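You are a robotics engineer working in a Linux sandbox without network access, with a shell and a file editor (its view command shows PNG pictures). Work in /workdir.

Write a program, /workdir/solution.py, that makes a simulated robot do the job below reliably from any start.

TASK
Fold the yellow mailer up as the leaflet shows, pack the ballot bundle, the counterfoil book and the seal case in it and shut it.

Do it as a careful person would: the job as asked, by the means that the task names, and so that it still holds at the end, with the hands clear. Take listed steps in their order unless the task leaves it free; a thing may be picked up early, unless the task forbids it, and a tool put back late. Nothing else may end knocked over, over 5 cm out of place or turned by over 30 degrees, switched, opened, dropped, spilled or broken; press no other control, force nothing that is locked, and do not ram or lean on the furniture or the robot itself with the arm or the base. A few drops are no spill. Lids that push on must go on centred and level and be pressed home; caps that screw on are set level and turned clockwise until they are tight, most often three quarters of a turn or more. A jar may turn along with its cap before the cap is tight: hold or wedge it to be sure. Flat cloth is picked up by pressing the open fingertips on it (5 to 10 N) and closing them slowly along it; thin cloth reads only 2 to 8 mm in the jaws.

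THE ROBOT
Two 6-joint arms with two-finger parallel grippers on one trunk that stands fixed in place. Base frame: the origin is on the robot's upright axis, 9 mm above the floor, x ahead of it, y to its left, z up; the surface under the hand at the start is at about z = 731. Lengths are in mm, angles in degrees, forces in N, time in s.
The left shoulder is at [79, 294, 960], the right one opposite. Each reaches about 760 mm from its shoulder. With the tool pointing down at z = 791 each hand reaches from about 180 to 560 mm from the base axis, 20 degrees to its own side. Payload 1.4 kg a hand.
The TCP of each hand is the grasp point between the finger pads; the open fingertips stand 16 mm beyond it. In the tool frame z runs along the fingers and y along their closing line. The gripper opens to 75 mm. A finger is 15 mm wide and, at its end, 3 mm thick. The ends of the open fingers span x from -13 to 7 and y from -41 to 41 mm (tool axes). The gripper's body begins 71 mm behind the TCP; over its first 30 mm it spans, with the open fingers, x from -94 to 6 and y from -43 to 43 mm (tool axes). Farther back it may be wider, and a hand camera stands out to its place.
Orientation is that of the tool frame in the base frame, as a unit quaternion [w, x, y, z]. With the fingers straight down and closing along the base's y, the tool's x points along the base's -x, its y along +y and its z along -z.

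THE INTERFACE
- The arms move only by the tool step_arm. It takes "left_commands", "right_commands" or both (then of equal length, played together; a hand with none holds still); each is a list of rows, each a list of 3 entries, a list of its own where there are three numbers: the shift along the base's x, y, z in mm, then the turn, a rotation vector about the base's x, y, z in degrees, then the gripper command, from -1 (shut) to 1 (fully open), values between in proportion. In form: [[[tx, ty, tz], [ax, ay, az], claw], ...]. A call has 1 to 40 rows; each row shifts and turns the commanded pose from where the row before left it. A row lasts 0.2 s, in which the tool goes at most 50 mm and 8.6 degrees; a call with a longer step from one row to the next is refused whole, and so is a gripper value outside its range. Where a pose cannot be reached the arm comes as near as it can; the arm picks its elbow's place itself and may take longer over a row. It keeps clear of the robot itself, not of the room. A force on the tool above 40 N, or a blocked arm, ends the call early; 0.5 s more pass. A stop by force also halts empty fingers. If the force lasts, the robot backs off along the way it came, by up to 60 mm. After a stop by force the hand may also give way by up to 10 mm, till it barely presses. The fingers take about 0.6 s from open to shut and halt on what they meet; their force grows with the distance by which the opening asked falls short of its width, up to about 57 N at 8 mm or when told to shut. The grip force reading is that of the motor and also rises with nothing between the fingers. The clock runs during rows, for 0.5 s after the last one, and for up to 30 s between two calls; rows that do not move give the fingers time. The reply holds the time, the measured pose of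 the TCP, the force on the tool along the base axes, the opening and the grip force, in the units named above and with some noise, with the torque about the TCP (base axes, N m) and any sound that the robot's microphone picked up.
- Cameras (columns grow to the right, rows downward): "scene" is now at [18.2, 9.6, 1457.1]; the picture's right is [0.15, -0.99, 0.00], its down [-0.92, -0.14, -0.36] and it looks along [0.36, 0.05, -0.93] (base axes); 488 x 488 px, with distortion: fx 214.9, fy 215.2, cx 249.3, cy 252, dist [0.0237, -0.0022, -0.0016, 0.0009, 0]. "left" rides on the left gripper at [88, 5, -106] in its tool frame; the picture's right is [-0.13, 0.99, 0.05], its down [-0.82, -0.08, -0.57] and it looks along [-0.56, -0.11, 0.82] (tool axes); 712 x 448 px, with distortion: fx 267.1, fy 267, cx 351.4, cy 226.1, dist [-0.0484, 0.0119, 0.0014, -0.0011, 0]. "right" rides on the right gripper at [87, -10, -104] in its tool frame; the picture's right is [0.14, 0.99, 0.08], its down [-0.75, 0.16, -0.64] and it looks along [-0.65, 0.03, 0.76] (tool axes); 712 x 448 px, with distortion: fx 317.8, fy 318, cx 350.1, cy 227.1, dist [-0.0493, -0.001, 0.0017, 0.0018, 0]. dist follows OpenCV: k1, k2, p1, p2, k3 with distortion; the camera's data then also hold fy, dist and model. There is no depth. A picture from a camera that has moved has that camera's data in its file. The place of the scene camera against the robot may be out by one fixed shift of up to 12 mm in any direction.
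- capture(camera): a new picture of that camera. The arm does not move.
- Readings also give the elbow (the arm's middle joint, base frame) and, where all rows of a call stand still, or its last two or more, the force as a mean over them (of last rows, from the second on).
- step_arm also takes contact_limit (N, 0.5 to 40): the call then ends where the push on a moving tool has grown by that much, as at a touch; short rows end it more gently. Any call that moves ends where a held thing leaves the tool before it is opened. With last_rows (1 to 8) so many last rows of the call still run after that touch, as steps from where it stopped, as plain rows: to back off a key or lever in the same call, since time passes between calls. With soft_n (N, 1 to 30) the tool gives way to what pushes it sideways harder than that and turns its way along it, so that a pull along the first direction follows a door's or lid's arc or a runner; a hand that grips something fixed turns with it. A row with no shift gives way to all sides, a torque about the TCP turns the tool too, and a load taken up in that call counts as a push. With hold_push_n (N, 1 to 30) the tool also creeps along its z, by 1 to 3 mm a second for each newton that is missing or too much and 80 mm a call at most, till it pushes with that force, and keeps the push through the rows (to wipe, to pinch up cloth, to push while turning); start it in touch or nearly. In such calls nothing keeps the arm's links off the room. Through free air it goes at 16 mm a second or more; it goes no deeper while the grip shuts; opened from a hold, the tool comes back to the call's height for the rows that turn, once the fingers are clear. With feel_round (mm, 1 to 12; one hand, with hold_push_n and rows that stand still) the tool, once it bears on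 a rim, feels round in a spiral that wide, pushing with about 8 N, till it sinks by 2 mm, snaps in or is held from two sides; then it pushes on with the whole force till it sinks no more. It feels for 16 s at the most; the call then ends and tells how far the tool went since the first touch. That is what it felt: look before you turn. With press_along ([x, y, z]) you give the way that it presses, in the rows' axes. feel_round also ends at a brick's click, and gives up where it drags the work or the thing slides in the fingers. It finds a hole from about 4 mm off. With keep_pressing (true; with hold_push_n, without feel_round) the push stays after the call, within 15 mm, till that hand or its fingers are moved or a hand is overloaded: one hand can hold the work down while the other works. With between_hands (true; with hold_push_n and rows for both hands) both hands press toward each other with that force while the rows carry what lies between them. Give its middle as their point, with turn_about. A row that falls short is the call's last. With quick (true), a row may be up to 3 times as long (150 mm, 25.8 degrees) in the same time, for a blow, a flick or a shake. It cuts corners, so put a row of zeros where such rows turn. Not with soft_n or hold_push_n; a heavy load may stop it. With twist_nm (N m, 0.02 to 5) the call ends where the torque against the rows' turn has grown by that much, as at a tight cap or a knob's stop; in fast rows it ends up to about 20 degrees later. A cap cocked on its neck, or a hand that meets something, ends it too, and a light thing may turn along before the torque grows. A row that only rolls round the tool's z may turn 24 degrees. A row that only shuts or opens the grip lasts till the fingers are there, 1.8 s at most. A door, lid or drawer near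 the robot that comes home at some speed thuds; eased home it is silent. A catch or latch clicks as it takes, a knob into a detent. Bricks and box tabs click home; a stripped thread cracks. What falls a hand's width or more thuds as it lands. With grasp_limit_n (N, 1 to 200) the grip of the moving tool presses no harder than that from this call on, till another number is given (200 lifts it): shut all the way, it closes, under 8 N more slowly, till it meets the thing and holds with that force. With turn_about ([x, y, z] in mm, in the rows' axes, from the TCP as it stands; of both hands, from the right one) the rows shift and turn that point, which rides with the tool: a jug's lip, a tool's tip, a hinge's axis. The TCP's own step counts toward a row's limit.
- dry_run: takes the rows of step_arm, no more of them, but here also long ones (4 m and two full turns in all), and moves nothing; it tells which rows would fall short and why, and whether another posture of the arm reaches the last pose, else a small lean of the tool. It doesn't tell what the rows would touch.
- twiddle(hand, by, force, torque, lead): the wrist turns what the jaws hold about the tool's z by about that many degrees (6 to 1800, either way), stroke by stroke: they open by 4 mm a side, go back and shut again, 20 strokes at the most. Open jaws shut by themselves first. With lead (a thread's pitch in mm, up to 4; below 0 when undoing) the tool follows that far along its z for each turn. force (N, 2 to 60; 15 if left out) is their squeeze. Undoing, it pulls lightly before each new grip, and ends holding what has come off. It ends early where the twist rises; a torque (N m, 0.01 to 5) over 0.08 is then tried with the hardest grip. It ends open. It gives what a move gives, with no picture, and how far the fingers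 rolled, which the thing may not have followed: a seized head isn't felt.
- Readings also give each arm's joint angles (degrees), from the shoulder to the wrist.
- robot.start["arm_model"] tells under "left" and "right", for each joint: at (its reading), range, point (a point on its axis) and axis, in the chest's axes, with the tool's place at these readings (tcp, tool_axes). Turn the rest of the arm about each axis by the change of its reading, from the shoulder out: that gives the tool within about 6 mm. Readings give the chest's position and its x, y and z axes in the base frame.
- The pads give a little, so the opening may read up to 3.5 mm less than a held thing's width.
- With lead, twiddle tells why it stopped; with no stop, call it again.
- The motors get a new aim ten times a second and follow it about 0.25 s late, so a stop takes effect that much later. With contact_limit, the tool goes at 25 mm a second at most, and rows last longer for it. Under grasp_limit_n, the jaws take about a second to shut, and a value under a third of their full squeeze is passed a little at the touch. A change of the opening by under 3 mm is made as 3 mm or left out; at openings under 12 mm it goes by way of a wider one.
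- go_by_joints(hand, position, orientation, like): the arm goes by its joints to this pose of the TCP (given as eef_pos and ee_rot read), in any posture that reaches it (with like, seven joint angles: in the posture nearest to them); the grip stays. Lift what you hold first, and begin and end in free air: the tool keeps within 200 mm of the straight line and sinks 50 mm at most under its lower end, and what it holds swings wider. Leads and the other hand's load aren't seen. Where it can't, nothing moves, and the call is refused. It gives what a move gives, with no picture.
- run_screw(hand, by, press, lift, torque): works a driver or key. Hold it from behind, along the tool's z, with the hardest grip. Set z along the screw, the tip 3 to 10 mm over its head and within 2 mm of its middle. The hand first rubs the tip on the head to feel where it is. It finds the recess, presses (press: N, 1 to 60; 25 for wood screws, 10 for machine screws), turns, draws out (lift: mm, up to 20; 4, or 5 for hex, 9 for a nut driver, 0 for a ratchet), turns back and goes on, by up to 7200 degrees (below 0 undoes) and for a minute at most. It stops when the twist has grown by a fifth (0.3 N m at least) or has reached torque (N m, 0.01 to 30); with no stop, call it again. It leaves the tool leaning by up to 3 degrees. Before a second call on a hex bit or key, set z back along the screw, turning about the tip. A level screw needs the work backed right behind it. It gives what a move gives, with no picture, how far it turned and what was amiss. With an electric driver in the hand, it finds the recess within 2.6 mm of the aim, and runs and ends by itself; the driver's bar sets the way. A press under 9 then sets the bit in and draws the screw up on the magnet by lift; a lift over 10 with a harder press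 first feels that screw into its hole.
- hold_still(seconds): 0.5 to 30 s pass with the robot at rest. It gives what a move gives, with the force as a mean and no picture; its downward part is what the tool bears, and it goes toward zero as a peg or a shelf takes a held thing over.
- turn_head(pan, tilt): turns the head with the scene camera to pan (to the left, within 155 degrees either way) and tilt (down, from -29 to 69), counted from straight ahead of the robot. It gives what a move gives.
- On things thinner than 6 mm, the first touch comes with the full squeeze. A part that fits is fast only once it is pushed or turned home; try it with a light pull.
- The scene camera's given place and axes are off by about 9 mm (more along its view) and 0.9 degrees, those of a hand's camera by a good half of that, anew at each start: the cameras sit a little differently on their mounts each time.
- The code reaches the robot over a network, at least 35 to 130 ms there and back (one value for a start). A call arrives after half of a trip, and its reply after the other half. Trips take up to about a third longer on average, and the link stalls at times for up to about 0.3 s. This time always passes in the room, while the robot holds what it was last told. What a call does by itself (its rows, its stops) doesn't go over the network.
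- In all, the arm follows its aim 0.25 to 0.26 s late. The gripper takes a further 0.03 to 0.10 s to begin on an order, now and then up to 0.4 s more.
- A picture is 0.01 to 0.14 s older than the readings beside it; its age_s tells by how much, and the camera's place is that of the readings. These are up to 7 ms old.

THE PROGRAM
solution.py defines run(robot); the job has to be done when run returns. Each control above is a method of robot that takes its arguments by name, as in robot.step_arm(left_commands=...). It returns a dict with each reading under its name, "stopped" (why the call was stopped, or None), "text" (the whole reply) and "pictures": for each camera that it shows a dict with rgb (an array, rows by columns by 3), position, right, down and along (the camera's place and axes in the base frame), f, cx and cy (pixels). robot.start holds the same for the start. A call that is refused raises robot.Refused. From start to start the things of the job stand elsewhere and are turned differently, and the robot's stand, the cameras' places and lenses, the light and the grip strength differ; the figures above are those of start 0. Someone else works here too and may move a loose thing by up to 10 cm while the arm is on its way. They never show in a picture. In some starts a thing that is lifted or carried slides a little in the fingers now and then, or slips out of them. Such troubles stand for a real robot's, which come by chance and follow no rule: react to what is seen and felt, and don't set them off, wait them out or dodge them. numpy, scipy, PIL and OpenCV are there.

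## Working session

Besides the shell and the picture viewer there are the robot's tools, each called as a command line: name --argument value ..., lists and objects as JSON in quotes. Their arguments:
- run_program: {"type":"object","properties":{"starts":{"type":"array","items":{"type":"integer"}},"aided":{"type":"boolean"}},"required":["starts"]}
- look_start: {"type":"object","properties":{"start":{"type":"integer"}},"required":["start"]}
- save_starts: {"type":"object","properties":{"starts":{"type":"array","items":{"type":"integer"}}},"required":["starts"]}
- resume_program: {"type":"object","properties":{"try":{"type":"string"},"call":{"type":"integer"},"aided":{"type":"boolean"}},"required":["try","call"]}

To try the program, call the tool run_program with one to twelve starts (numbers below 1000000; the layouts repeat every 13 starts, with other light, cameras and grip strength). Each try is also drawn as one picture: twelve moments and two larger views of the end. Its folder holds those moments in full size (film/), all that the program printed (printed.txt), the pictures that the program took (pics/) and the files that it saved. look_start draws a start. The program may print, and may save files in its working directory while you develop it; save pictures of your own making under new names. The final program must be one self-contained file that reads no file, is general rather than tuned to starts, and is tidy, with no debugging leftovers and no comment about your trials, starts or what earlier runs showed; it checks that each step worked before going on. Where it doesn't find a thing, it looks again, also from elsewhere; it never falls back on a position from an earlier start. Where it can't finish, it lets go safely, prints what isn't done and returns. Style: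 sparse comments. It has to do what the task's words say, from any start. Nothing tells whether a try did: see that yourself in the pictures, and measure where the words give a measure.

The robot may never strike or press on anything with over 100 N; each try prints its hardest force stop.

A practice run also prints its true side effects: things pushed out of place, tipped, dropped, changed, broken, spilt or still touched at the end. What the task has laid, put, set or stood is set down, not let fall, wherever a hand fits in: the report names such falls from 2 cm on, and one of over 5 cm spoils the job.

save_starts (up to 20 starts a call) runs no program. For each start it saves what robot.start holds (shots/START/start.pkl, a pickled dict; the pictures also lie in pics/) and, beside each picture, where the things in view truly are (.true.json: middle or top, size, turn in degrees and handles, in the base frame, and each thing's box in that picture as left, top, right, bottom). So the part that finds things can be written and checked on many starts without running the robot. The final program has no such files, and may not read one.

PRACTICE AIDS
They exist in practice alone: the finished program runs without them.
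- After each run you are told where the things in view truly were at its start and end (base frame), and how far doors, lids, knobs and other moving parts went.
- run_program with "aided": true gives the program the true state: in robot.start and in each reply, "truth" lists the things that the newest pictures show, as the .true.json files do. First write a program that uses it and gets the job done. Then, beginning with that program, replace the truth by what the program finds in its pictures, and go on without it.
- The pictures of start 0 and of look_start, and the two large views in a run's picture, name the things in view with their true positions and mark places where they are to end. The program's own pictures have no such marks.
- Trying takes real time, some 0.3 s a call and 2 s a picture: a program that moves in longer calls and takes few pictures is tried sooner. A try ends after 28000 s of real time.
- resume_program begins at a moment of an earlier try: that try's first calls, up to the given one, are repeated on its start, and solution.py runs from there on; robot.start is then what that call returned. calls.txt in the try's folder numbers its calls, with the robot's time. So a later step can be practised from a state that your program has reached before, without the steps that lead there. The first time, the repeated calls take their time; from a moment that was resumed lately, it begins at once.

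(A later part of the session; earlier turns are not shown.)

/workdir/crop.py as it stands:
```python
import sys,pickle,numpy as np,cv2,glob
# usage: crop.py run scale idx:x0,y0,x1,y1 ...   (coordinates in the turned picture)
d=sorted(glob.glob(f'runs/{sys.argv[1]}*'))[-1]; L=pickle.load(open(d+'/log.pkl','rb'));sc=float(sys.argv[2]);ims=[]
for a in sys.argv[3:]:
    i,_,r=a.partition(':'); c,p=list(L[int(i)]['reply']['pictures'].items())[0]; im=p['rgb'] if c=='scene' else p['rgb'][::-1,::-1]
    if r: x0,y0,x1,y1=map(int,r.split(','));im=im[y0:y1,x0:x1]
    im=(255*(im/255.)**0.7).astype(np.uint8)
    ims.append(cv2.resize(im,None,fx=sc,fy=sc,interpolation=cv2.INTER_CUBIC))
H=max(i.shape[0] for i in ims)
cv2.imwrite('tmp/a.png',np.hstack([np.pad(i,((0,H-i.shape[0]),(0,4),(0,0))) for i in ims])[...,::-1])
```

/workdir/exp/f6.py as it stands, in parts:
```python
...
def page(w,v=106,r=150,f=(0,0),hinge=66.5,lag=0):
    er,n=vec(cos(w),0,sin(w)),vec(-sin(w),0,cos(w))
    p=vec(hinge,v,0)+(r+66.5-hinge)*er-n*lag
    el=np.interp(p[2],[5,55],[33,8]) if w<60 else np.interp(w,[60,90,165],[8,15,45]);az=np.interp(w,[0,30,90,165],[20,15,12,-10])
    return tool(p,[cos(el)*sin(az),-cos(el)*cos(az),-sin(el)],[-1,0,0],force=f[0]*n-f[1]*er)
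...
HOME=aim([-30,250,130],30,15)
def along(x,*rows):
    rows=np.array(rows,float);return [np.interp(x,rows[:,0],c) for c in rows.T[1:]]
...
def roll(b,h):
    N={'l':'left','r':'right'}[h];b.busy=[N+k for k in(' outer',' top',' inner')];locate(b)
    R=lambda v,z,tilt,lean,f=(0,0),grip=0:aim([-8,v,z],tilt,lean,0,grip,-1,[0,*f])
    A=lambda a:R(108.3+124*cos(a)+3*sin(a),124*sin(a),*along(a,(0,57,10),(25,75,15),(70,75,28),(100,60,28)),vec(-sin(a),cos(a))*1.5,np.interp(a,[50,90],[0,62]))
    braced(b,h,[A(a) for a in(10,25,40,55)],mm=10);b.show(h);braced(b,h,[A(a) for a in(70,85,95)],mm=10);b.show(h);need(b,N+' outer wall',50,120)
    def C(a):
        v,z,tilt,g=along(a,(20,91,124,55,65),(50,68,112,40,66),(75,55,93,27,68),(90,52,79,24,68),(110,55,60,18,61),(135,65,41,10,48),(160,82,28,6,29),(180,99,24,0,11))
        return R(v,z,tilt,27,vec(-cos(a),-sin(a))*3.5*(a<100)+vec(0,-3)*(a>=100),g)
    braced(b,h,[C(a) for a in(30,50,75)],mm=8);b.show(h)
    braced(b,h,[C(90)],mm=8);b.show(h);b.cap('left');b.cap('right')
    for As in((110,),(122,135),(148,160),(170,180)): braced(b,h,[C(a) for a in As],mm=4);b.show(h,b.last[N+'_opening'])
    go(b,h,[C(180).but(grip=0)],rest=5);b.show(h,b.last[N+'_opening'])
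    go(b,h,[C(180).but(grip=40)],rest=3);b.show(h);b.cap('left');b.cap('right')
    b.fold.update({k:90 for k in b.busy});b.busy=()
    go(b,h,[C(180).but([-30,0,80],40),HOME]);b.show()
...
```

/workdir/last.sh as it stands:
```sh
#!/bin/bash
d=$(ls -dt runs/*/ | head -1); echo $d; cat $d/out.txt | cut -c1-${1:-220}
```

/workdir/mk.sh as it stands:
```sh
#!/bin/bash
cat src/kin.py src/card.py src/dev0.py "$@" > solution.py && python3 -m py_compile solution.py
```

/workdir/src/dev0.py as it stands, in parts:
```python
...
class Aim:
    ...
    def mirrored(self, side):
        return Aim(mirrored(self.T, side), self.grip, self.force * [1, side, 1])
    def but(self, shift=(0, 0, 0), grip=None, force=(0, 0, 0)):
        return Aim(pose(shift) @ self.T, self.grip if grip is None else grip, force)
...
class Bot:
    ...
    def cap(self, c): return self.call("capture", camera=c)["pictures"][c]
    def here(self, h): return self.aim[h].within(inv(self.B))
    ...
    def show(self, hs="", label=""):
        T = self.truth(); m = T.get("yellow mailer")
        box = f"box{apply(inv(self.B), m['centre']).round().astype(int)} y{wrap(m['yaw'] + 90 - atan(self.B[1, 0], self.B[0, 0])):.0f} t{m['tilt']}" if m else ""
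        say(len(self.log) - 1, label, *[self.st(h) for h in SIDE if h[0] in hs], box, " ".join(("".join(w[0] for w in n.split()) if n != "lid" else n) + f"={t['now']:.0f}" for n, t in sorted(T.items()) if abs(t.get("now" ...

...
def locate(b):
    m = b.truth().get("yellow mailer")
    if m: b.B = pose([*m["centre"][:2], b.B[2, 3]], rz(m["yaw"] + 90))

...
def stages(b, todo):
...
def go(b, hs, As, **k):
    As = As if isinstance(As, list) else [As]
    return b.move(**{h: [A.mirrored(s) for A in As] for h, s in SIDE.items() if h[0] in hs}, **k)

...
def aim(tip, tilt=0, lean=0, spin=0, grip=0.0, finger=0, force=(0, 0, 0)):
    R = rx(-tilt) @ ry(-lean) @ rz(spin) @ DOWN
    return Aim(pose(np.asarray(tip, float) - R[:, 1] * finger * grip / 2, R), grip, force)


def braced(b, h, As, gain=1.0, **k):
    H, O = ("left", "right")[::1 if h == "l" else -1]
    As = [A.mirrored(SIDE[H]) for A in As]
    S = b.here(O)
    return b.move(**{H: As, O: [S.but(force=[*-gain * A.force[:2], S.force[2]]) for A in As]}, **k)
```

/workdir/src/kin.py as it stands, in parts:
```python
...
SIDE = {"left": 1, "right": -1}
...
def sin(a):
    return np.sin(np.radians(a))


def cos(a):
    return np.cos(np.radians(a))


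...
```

View /workdir/tmp/a.png

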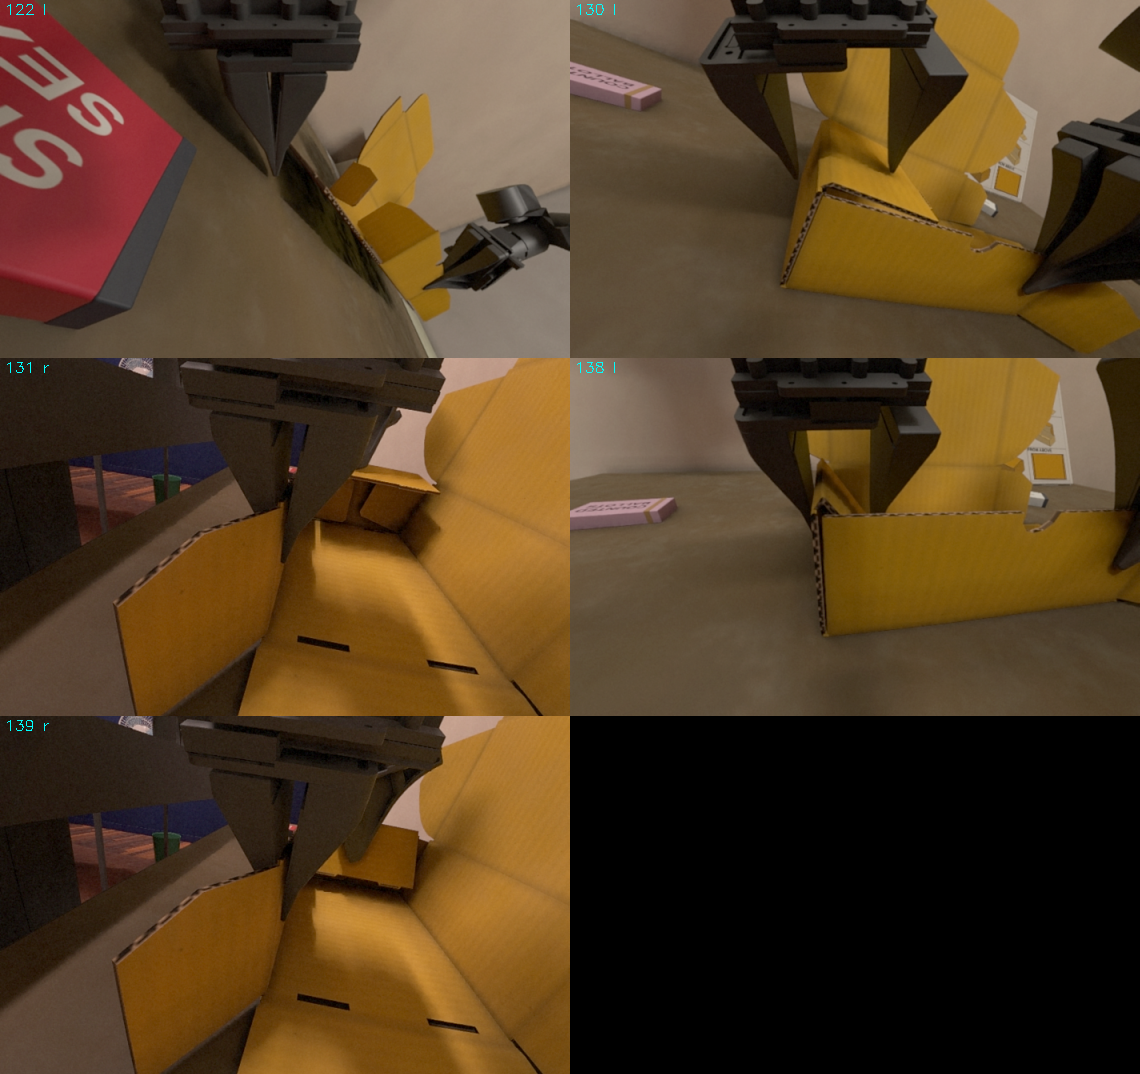

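```bash
cd /workdir && cat > exp/p1.py <<'E'
def main(b):
    def pre():
        locate(b)
        A=lambda a,f=0:aim([-8,108.3+124*cos(a)+3*sin(a),124*sin(a)],*along(a,(0,57,10),(25,75,15),(70,75,28),(100,60,28)),force=[0,-f*sin(a),f*cos(a)])
        braced(b,'l',[A(a,1.5) for a in(10,25,40,55)],mm=20)
        braced(b,'l',[A(a) for a in(55,40,25,10)],mm=12);b.show()
        go(b,'l',[A(10).but([0,50,0]),A(10).but([0,50,90]),aim([110,200,130],60,25)])
        P=lambda w,r,f=(0,0):page(w,65,r,f,lag=4)
        go(b,'l',[page(62,130,130),P(62,130)])
        braced(b,'l',[P(75,130,(1,0)),P(91,130,(1.5,0))],mm=10);b.show('l')
        braced(b,'l',[P(75,130),P(65,130)],mm=8);go(b,'l',[page(62,130,130),aim([110,200,130],60,25),A(10).but([0,50,90]),A(10).but([0,50,0]),A(10)]);b.show()
    stages(b,[lambda:0]*9+[pre,lambda:roll(b,'l')])
E
./mk.sh exp/f6.py exp/p1.py
```

```text
(no output)
```

resume_program --try "052_start0" --call 125 --aided true

```text
start 0: the program ran to its end; ended at 309 s after 24 calls; force stops 0; side effects: returns front is still touched; picture: runs/053_start0/film.png
truly, at the start (base frame, mm): yellow mailer middle [376.0, -17.0, 733.0], turned -98.0 degrees; ballot bundle middle [529.0, 334.0, 739.0], turned 98.0 degrees; yellow mailer inside top [380.0, -18.0, 734.0], turned -98.0 degrees; counterfoil book middle [549.0, -268.0, 739.0], turned 46.0 degrees; seal case middle [283.0, 393.0, 739.0], turned 85.0 degrees; yellow mailer left inner wall middle [406.0, 205.0, 733.0], turned to 0.0 degrees (shut 90.0, open 0.0); yellow mailer left wall top middle [401.0, 166.0, 733.0], turned to 0.0 degrees (shut 90.0, open 0.0); yellow mailer left front ear middle [294.0, 130.0, 733.0], turned to -0.0 degrees (shut 90.0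, open 0.0); yellow mailer left outer wall middle [396.0, 126.0, 733.0], turned to 0.0 degrees (shut 90.0, open 0.0); yellow mailer left back ear middle [495.0, 103.0, 733.0], turned to 0.0 degrees (shut 90.0, open 0.0); yellow mailer front wall middle [275.0, -4.0, 733.0], turned to 0.0 degrees (shut 90.0, open 0.0); yellow mailer right inner wall middle [347.0, -240.0, 733.0], turned to 0.0 degrees (shut 90.0, open 0.0); yellow mailer right wall top middle [352.0, -201.0, 733.0], turned to 0.0 degrees (shut 90.0, open 0.0); yellow mailer back wall middle [479.0, -31.0, 733.0], turned to 0.0 degrees (shut 90.0, open 0.0); yellow mailer left lid wing middle [596.0, 79.0, 733.0], turned to 0.0 degrees (shut 90.0, open 0.0); yellow mailer right outer wall middle [357.0, -161.0, 733.0], turned to -0.0 degrees (shut 90.0, open 0.0)
truly, at the end (base frame, mm): yellow mailer middle [378.0, -6.0, 733.0], turned -92.0 degrees; ballot bundle middle [529.0, 334.0, 739.0], turned 98.0 degrees; yellow mailer inside top [382.0, -6.0, 734.0], turned -92.0 degrees; counterfoil book middle [549.0, -268.0, 739.0], turned 46.0 degrees; seal case middle [283.0, 393.0, 739.0], turned 85.0 degrees; yellow mailer right front ear middle [290.0, -134.0, 768.0], turned to -31.1 degrees (shut 90.0, open 0.0); yellow mailer front wall middle [311.0, -4.0, 769.0], turned to 88.8 degrees (shut 90.0, open 0.0); yellow mailer right outer wall middle [372.0, -151.0, 733.0], turned to 0.5 degrees (shut 90.0, open 0.0); yellow mailer right wall top middle [371.0, -191.0, 733.0], turned to -0.1 degrees (shut 90.0, open 0.0); yellow mailer left wall top middle [384.0, 148.0, 793.0], turned to 33.2 degrees (shut 90.0, open 0.0); yellow mailer left inner wall middle [383.0, 116.0, 812.0], turned to 69.5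 degrees (shut 90.0, open 0.0); yellow mailer right back ear middle [449.0, -144.0, 767.0], turned to -10.2 degrees (shut 90.0, open 0.0); yellow mailer back wall middle [449.0, -9.0, 769.0], turned to 82.2 degrees (shut 90.0, open 0.0); yellow mailer right inner wall middle [369.0, -230.0, 734.0], turned to 0.1 degrees (shut 90.0, open 0.0); yellow mailer left outer wall middle [383.0, 125.0, 761.0], turned to 51.0 degrees (shut 90.0, open 0.0); yellow mailer left lid wing middle [456.0, 113.0, 872.0], turned to 22.8 degrees (shut 90.0, open 0.0)
truly, parts that move: yellow mailer left inner wall turns from 90 (shut) to 0 (open) degrees: 0 at the start, 0 to 122.7 on the way, 69.5 at the end; yellow mailer left wall top turns from 90 (shut) to 0 (open) degrees: 0 at the start, -0.1 to 65.4 on the way, 33.2 at the end; yellow mailer left front ear turns from 90 (shut) to 0 (open) degrees: -0 at the start, -0 to 92.1 on the way, 90 at the end; yellow mailer left outer wall turns from 90 (shut) to 0 (open) degrees: 0 at the start, 0 to 90.4 on the way, 51 at the end; yellow mailer left back ear turns from 90 (shut) to 0 (open) degrees: 0 at the start, 0 to 97.3 on the way, 89.5 at the end; yellow mailer front wall turns from 90 (shut) to 0 (open) degrees: 0 at the start, 0 to 92 on the way, 88.8 at the end; yellow mailer right inner wall turns from 90 (shut) to 0 (open) degrees: 0 at the start, 0 to 0.1 on the way, 0.1 at the end; yellow mailer right wall top turns from 90 (shut) to 0 (open) degrees: 0 at the start, -0.1 to 0 on the way, -0.1 at the end
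```

```bash
cd /workdir && ./last.sh 200; python3 sheet.py 053_start0 2 0.8
```

```text
runs/053_start0/
-- 9
127  box[-1  0  0] y0 t0 fw=88 lbe=79 lfe=92 liw=1 low=22 lwt=1 rbe=-10 rfe=-31
130  l[ 66.   65.  129.8] e[-2.2 -0.  -0.2] F[ 3  1 -1] box[-2  1  3] y1 t3 bw=90 fw=92 lbe=78 lfe=92 llw=23 lid=5 rbe=-10 rfe=-31 row=1
132  box[-2  1  0] y1 t0 bw=83 fw=89 lbe=78 lfe=92 liw=1 low=16 lwt=1 rbe=-10 rfe=-31 row=1
133 == mark t=286 box[-2  1  0] y1 t0 bw=83 fw=89 lbe=78 lfe=92 liw=1 low=16 lwt=1 rbe=-10 rfe=-31 row=1
-- 10
134  l[-11.8 182.2  98.3] e[-3.8 -0.7  0.5] F[ 1  2 -2] box[0 0 0] y0 t0 fw=89 lbe=81 lfe=92 liw=4 llw=23 low=54 lwt=5 rbe=-10 rfe=-31 row=1
135  l[-14.4 114.5  94.7] e[-6.4 -0.3 -1.4] F[ 0  1 -1] box[0 0 0] y0 t0 fw=89 lbe=90 lfe=92 liw=7 llw=23 low=90 lwt=8 rbe=-10 rfe=-31 row=1
136  l[-11.6  85.   73. ] e[-3.6 -0.3 -4.6] F[-1  1  2] box[0 0 0] y0 t0 bw=79 fw=89 lbe=97 lfe=92 liw=14 llw=23 low=90 lwt=63 rfe=-31 row=1
137  l[-11.2  84.5  60.5] e[-3.2  1.4 -4.6] F[-1  1  4] box[0 0 0] y0 t0 bw=79 fw=89 lbe=97 lfe=92 liw=28 llw=23 low=90 lwt=65 rfe=-31 row=1
140 61.2 l[-11.5  82.4  47.4] e[-3.5 -1.6 -3.2] F[0 1 4] box[0 0 0] y0 t0 bw=79 fw=89 lbe=95 lfe=92 liw=56 llw=23 low=90 lwt=58 rfe=-31 row=1
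141 48.0 l[-10.9  86.   35.2] e[-2.9 -2.6 -1.7] F[-1  1  3] box[ 0 -1  0] y0 t0 bw=80 fw=89 lbe=89 lfe=92 liw=83 llw=23 low=88 lwt=53 rfe=-31 row=1
142 30.0 l[-10.7  93.4  31. ] e[-2.7 -3.   4.5] F[-3  2 11] box[ 0 -1  0] y-1 t0 bw=80 fw=89 lbe=89 lfe=92 liw=106 llw=23 low=89 lwt=48 rfe=-31 row=1
143 15.4 l[-10.3 100.1  29. ] e[-2.3 -4.4  5. ] F[-4  3 10] box[ 0 -1  0] y-1 t0 bw=81 fw=89 lbe=90 lfe=90 liw=117 llw=23 low=90 lwt=53 rfe=-31 row=1
144 8.2 l[ -9.4 103.6  28.7] e[-1.4 -0.9  4.7] F[-3  0  6] box[ 0 -1  0] y-1 t0 bw=82 fw=89 lbe=90 lfe=90 liw=123 llw=23 low=90 lwt=57 rfe=-31 row=1
145  l[ -8.7 101.8  29.6] e[-0.7 -2.7  5.6] F[ 0 -1  0] box[ 0 -1  0] y-1 t0 bw=82 fw=89 lbe=90 lfe=90 liw=109 llw=23 low=89 lwt=51 rfe=-31 row=1
148  box[-1  0  0] y0 t0 bw=82 fw=89 liw=70 llw=23 low=51 lwt=33 rbe=-10 rfe=-31
149 == mark t=309 box[-1  0  0] y0 t0 bw=82 fw=89 liw=70 llw=23 low=51 lwt=33 rbe=-10 rfe=-31
wall 71
runs/053_start0 (716, 1140, 3)
```

View /workdir/tmp/a.png

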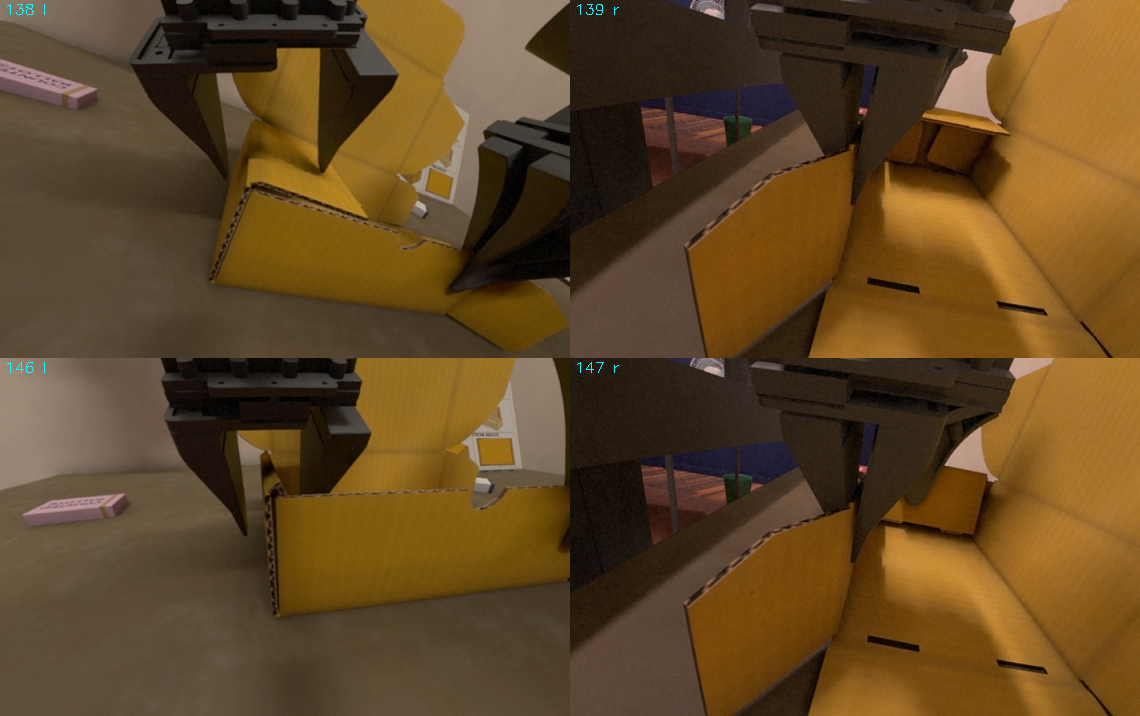

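```bash
cd /workdir && python3 - <<'E'
s=open('exp/f6.py').read()
a=s.index("    braced(b,h,[C(90)]");e=s.index("def main(")
s=s[:a]+'''    braced(b,h,[C(90),C(105)],mm=8);b.show(h)
    o='lr'[h=='l'];O={'l':'left','r':'right'}[o]
    S=b.here(O).mirrored(SIDE[O])
    go(b,o,[S.but(),S.but(grip=40),S.but([0,0,70],40),HOME])
    P=lambda w,r,f=(0,0):page(w,65,r,f,lag=4)
    go(b,o,[aim([90,220,130],60,25),page(62,180,130),P(62,130)])
    go(b,o,[P(75,130,(1,0)),P(91,130,(1.5,0))],mm=10);b.show('lr')
    for As in((122,135),(148,160),(170,180)): go(b,h,[C(a) for a in As],mm=4);b.show(h,b.last[N+'_opening'])
    go(b,h,[C(180).but(grip=0,force=[0,0,-3])],rest=5);b.show(h,b.last[N+'_opening'])
    go(b,o,[P(75,130),P(65,130)],mm=8);go(b,o,[page(62,180,130),aim([90,220,130],60,25),HOME]);b.show()
    go(b,h,[C(180).but(grip=40)],rest=3);b.show(h);b.cap('left');b.cap('right')
    b.fold.update({k:90 for k in b.busy});b.busy=()
    go(b,h,[C(180).but([-30,0,80],40),HOME]);b.show();b.cap('left');b.cap('scene')
'''+s[e:]
open('exp/f6.py','w').write(s)
E
./mk.sh exp/f6.py exp/p1.py
```

```text
(no output)
```

resume_program --try "053_start0" --call 133 --aided true

```text
start 0: the program ran to its end; ended at 326 s after 21 calls; force stops 0; side effects: none; picture: runs/054_start0/film.png
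truly, at the start (base frame, mm): yellow mailer middle [376.0, -17.0, 733.0], turned -98.0 degrees; ballot bundle middle [529.0, 334.0, 739.0], turned 98.0 degrees; yellow mailer inside top [380.0, -18.0, 734.0], turned -98.0 degrees; counterfoil book middle [549.0, -268.0, 739.0], turned 46.0 degrees; seal case middle [283.0, 393.0, 739.0], turned 85.0 degrees; yellow mailer left inner wall middle [406.0, 205.0, 733.0], turned to 0.0 degrees (shut 90.0, open 0.0); yellow mailer left wall top middle [401.0, 166.0, 733.0], turned to 0.0 degrees (shut 90.0, open 0.0); yellow mailer left front ear middle [294.0, 130.0, 733.0], turned to -0.0 degrees (shut 90.0, open 0.0); yellow mailer left outer wall middle [396.0, 126.0, 733.0], turned to 0.0 degrees (shut 90.0, open 0.0); yellow mailer left back ear middle [495.0, 103.0, 733.0], turned to 0.0 degrees (shut 90.0, open 0.0); yellow mailer front wall middle [275.0, -4.0, 733.0], turned to 0.0 degrees (shut 90.0, open 0.0); yellow mailer right inner wall middle [347.0, -240.0, 733.0], turned to 0.0 degrees (shut 90.0, open 0.0); yellow mailer right wall top middle [352.0, -201.0, 733.0], turned to 0.0 degrees (shut 90.0, open 0.0); yellow mailer back wall middle [479.0, -31.0, 733.0], turned to 0.0 degrees (shut 90.0, open 0.0); yellow mailer left lid wing middle [596.0, 79.0, 733.0], turned to 0.0 degrees (shut 90.0, open 0.0); yellow mailer right outer wall middle [357.0, -161.0, 733.0], turned to -0.0 degrees (shut 90.0, open 0.0)
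truly, at the end (base frame, mm): yellow mailer middle [370.0, -5.0, 733.0], turned -95.0 degrees; ballot bundle middle [529.0, 334.0, 739.0], turned 98.0 degrees; yellow mailer inside top [374.0, -5.0, 734.0], turned -95.0 degrees; counterfoil book middle [549.0, -268.0, 739.0], turned 46.0 degrees; seal case middle [283.0, 393.0, 739.0], turned 85.0 degrees; yellow mailer right inner wall middle [349.0, -228.0, 733.0], turned to 0.1 degrees (shut 90.0, open 0.0); yellow mailer right lid wing middle [419.0, -135.0, 871.0], turned to 1.4 degrees (shut 90.0, open 0.0); yellow mailer right wall top middle [352.0, -189.0, 733.0], turned to -0.1 degrees (shut 90.0, open 0.0); yellow mailer left lid wing middle [434.0, 112.0, 871.0], turned to 20.1 degrees (shut 90.0, open 0.0); yellow mailer left wall top middle [380.0, 100.0, 807.0], turned to 72.9 degrees (shut 90.0, open 0.0); yellow mailer right outer wall middle [356.0, -149.0, 733.0], turned to 0.0 degrees (shut 90.0, open 0.0); yellow mailer right front ear middle [274.0, -127.0, 767.0], turned to -31.1 degrees (shut 90.0, open 0.0); yellow mailer right back ear middle [428.0, -146.0, 768.0], turned to -10.2 degrees (shut 90.0, open 0.0); yellow mailer left front ear middle [342.0, 103.0, 769.0], turned to 89.7 degrees (shut 90.0, open 0.0); yellow mailer left outer wall middle [380.0, 103.0, 770.0], turned to 89.8 degrees (shut 90.0, open 0.0); yellow mailer left inner wall middle [379.0, 96.0, 772.0], turned to 106.3 degrees (shut 90.0, open 0.0)
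truly, parts that move: yellow mailer left inner wall turns from 90 (shut) to 0 (open) degrees: 0 at the start, 0 to 109.3 on the way, 106.3 at the end; yellow mailer left wall top turns from 90 (shut) to 0 (open) degrees: 0 at the start, 0 to 96.5 on the way, 72.9 at the end; yellow mailer left front ear turns from 90 (shut) to 0 (open) degrees: -0 at the start, -0 to 91.9 on the way, 89.7 at the end; yellow mailer left outer wall turns from 90 (shut) to 0 (open) degrees: 0 at the start, 0 to 90.4 on the way, 89.8 at the end; yellow mailer left back ear turns from 90 (shut) to 0 (open) degrees: 0 at the start, 0 to 96.9 on the way, 89.6 at the end; yellow mailer front wall turns from 90 (shut) to 0 (open) degrees: 0 at the start, 0 to 92 on the way, 88.1 at the end; yellow mailer right inner wall turns from 90 (shut) to 0 (open) degrees: 0 at the start, 0 to 0.1 on the way, 0.1 at the end; yellow mailer right wall top turns from 90 (shut) to 0 (open) degrees: 0 at the start, -0.1 to 0 on the way, -0.1 at the end
```

```bash
cd /workdir && ./last.sh 200; python3 sheet.py 054_start0 2 0.8
```

```text
runs/054_start0/
-- 10
134  l[-12.  182.3  98.2] e[-4.  -0.5  0.4] F[ 1  1 -3] box[0 0 0] y0 t0 fw=89 lbe=81 lfe=92 liw=4 llw=23 low=54 lwt=5 rbe=-10 rfe=-31 row=1
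135  l[-14.6 114.4  95. ] e[-6.6 -0.4 -1.1] F[ 0  1 -2] box[0 0 0] y0 t0 fw=89 lbe=90 lfe=92 liw=7 llw=23 low=90 lwt=8 rbe=-10 rfe=-31 row=1
136  l[-11.5  85.2  72.6] e[-3.5 -0.1 -4.9] F[-1  1  2] box[0 0 0] y0 t0 bw=79 fw=89 lbe=97 lfe=92 liw=14 llw=23 low=90 lwt=64 rfe=-31 row=1
137  l[-12.8  82.1  50.5] e[-4.8 -1.7 -3.8] F[-1  0  3] box[0 0 0] y0 t0 bw=79 fw=89 lbe=96 lfe=92 liw=52 llw=23 low=90 lwt=58 rfe=-31 row=1
140  l[-14.9  85.3  48.7] e[-6.9  1.4 -5.6] F[0 0 2] r[ 59.  -65.2 125.3] e[-9.3 -0.2 -4.8] F[ 2  0 -1] box[-13   1   0] y-9 t0 bw=88 fw=89 lbe=89 lfe=92 liw=51 llw=20 low=88 lwt=62 lid=2 rbe=-10 rlw=
141 48.5 l[-15.7  89.   30.1] e[-7.7  0.4 -6.7] F[-1  1  2] box[-14  -1   0] y-9 t0 bw=88 fw=89 lbe=89 lfe=91 liw=55 low=88 lwt=84 lid=2 rbe=-10 rlw=1
142 29.0 l[-16.2  96.   20. ] e[-8.2 -0.4 -6.5] F[-1  0  2] box[-15  -2   0] y-9 t0 bw=88 fw=89 lbe=90 lfe=90 liw=64 low=89 lwt=96 lid=1 rbe=-10 rlw=1
  >> 143  ['stopped in row 4 (left hand): the held thing left the tool; the commanded pose is now the measured one']
144 11.5 l[-20.2 106.6  14.7] e[-12.2   2.1  -9.3] F[0 0 1] box[-13   1   0] y-7 t0 bw=91 fw=89 lbe=90 lfe=90 liw=109 low=90 lwt=69 lid=2 rbe=-10 rlw=2
145 8.9 l[-22.3 107.   14.5] e[-14.3   2.5  -9.5] F[-2  2  1] box[-12   1   0] y-5 t0 bw=91 fw=88 lbe=90 lfe=90 liw=107 low=90 lwt=73 lid=5 rbe=-10 rlw=4
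147  box[-10   1   0] y-3 t0 bw=91 fw=88 lbe=90 lfe=90 liw=107 llw=20 low=90 lwt=73 rlw=1
148  l[-11.7 104.6  19.9] e[-3.7  0.1 -4.1] F[-1  1  0] box[-9  1  0] y-3 t0 bw=91 fw=88 lbe=90 lfe=90 liw=106 llw=20 low=90 lwt=73 rlw=1
151  box[-9  1  0] y-3 t0 lfe=90 liw=106 llw=20 low=90 lwt=73 rbe=-10 rfe=-31 rlw=1
154 == mark t=326 box[-9  1  0] y-3 t0 lfe=90 liw=106 llw=20 low=90 lwt=73 rbe=-10 rfe=-31 rlw=1
wall 56
runs/054_start0 (716, 1140, 3)
```

View /workdir/tmp/a.png

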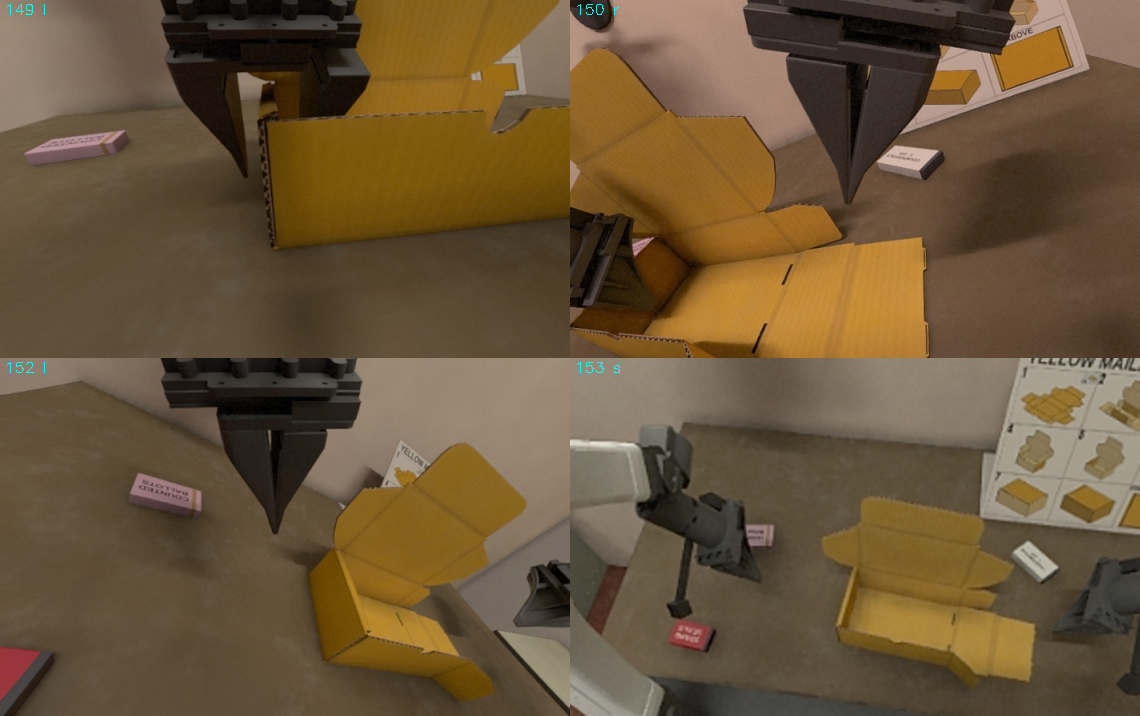

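```bash
cd /workdir && python3 - <<'E'
import pickle
L=pickle.load(open('/workdir/runs/054_start0/log.pkl','rb'))
for i in range(141,149):
    r=L[i]['reply'];print(i,[k for k in r if not k.startswith(('left_','right_'))],[l for l in r['text'].split('\n') if not l.startswith(('left','right','chest','head'))])
for t in L[154]['reply']['truth']: print(t)
E
python3 crop.py 054_start0 3 152:370,200,620,448 150:0,180,300,448
```

```text
141 ['stopped', 'text', 't', "left joints allow a turn about the tool's z of", 'chest position', 'chest axes', 'head pan, tilt', 'truth', 'pictures'] ['t: 309.4']
142 ['stopped', 'text', 't', "left joints allow a turn about the tool's z of", 'chest position', 'chest axes', 'head pan, tilt', 'truth', 'pictures'] ['t: 310.8']
143 ['stopped', 'text', 't', "left joints allow a turn about the tool's z of", 'chest position', 'chest axes', 'head pan, tilt', 'stopped in row 4 (left hand)', 'truth', 'pictures'] ['t: 312.7', 'stopped in row 4 (left hand): the held thing left the tool; the commanded pose is now the measured one']
144 ['stopped', 'text', 't', "left joints allow a turn about the tool's z of", 'chest position', 'chest axes', 'head pan, tilt', 'truth', 'pictures'] ['t: 313.5']
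145 ['stopped', 'text', 't', "left joints allow a turn about the tool's z of", 'chest position', 'chest axes', 'head pan, tilt', 'truth', 'pictures'] ['t: 315.4']
146 ['stopped', 'text', 't', "right joints allow a turn about the tool's z of", 'chest position', 'chest axes', 'head pan, tilt', 'truth', 'pictures'] ['t: 317.6']
147 ['stopped', 'text', 't', "right joints allow a turn about the tool's z of", 'chest position', 'chest axes', 'head pan, tilt', 'truth', 'pictures'] ['t: 321.1']
148 ['stopped', 'text', 't', "left joints allow a turn about the tool's z of", 'chest position', 'chest axes', 'head pan, tilt', 'truth', 'pictures'] ['t: 322.7']
{'name': 'yellow mailer', 'centre': [370.0, -5.0, 733.0], 'size': [216.0, 133.0, 3.0], 'yaw': -95.0, 'tilt': 0, 'foot_top_z': [731.0, 734.0]}
{'name': 'ballot bundle', 'centre': [529.0, 334.0, 739.0], 'size': [90.0, 54.0, 16.0], 'yaw': 98.0, 'tilt': 0, 'foot_top_z': [731.0, 747.0]}
{'name': 'yellow mailer inside', 'top': [374.0, -5.0, 734.0], 'size': [172.0, 106.0], 'yaw': -95.0}
{'name': 'counterfoil book', 'centre': [549.0, -268.0, 739.0], 'size': [90.0, 46.0, 16.0], 'yaw': 46.0, 'tilt': 0, 'foot_top_z': [731.0, 747.0]}
{'name': 'seal case', 'centre': [283.0, 393.0, 739.0], 'size': [75.0, 48.0, 16.0], 'yaw': 85.0, 'tilt': 0, 'foot_top_z': [731.0, 747.0]}
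{'name': 'yellow mailer right inner wall', 'centre': [349.0, -228.0, 733.0], 'handles': [[346.0, -256.0, 733.0]], 'moves': 'turns', 'axis': [-1.0, 0.09, 0.0], 'pivot': [352.0, -192.0, 733.0], 'now': 0.1, 'shut_open': [90.0, 0.0]}
{'name': 'yellow mailer right lid wing', 'centre': [419.0, -135.0, 871.0], 'handles': [[416.0, -163.0, 885.0]], 'moves': 'turns', 'axis': [0.04, 0.0, -1.0], 'pivot': [423.0, -107.0, 869.0], 'now': 1.4, 'shut_open': [90.0, 0.0]}
{'name': 'yellow mailer right wall top', 'centre': [352.0, -189.0, 733.0], 'moves': 'turns', 'axis': [-1.0, 0.09, 0.0], 'pivot': [353.0, -185.0, 733.0], 'now': -0.1, 'shut_open': [90.0, 0.0]}
{'name': 'yellow mailer left lid wing', 'centre': [434.0, 112.0, 871.0], 'handles': [[426.0, 140.0, 884.0]], 'moves': 'turns', 'axis': [-0.04, 0.0, 1.0], 'pivot': [441.0, 86.0, 869.0], 'now': 20.1, 'shut_open': [90.0, 0.0]}
{'name': 'yellow mailer left wall top', 'centre': [380.0, 100.0, 807.0], 'moves': 'turns', 'axis': [1.0, -0.09, 0.0], 'pivot': [380.0, 103.0, 806.0], 'now': 72.9, 'shut_open': [90.0, 0.0]}
{'name': 'yellow mailer right outer wall', 'centre': [356.0, -149.0, 733.0], 'moves': 'turns', 'axis': [-1.0, 0.09, 0.0], 'pivot': [360.0, -113.0, 733.0], 'now': 0.0, 'shut_open': [90.0, 0.0]}
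{'name': 'yellow mailer right front ear', 'centre': [274.0, -127.0, 767.0], 'handles': [[260.0, -147.0, 763.0]], 'moves': 'turns', 'axis': [-0.03, 0.0, 1.0], 'pivot': [292.0, -103.0, 770.0], 'now': -31.1, 'shut_open': [90.0, 0.0]}
{'name': 'yellow mailer right back ear', 'centre': [428.0, -146.0, 768.0], 'handles': [[430.0, -170.0, 764.0]], 'moves': 'turns', 'axis': [0.02, 0.0, -1.0], 'pivot': [425.0, -116.0, 770.0], 'now': -10.2, 'shut_open': [90.0, 0.0]}
{'name': 'yellow mailer left front ear', 'centre': [342.0, 103.0, 769.0], 'handles': [[367.0, 101.0, 766.0]], 'moves': 'turns', 'axis': [0.03, 0.0, -1.0], 'pivot': [312.0, 106.0, 770.0], 'now': 89.7, 'shut_open': [90.0, 0.0]}
{'name': 'yellow mailer left outer wall', 'centre': [380.0, 103.0, 770.0], 'moves': 'turns', 'axis': [1.0, -0.09, 0.0], 'pivot': [380.0, 103.0, 733.0], 'now': 89.8, 'shut_open': [90.0, 0.0]}
{'name': 'yellow mailer left inner wall', 'centre': [379.0, 96.0, 772.0], 'handles': [[379.0, 96.0, 744.0]], 'moves': 'turns', 'axis': [1.0, -0.09, 0.0], 'pivot': [379.0, 97.0, 808.0], 'now': 106.3, 'shut_open': [90.0, 0.0]}
```

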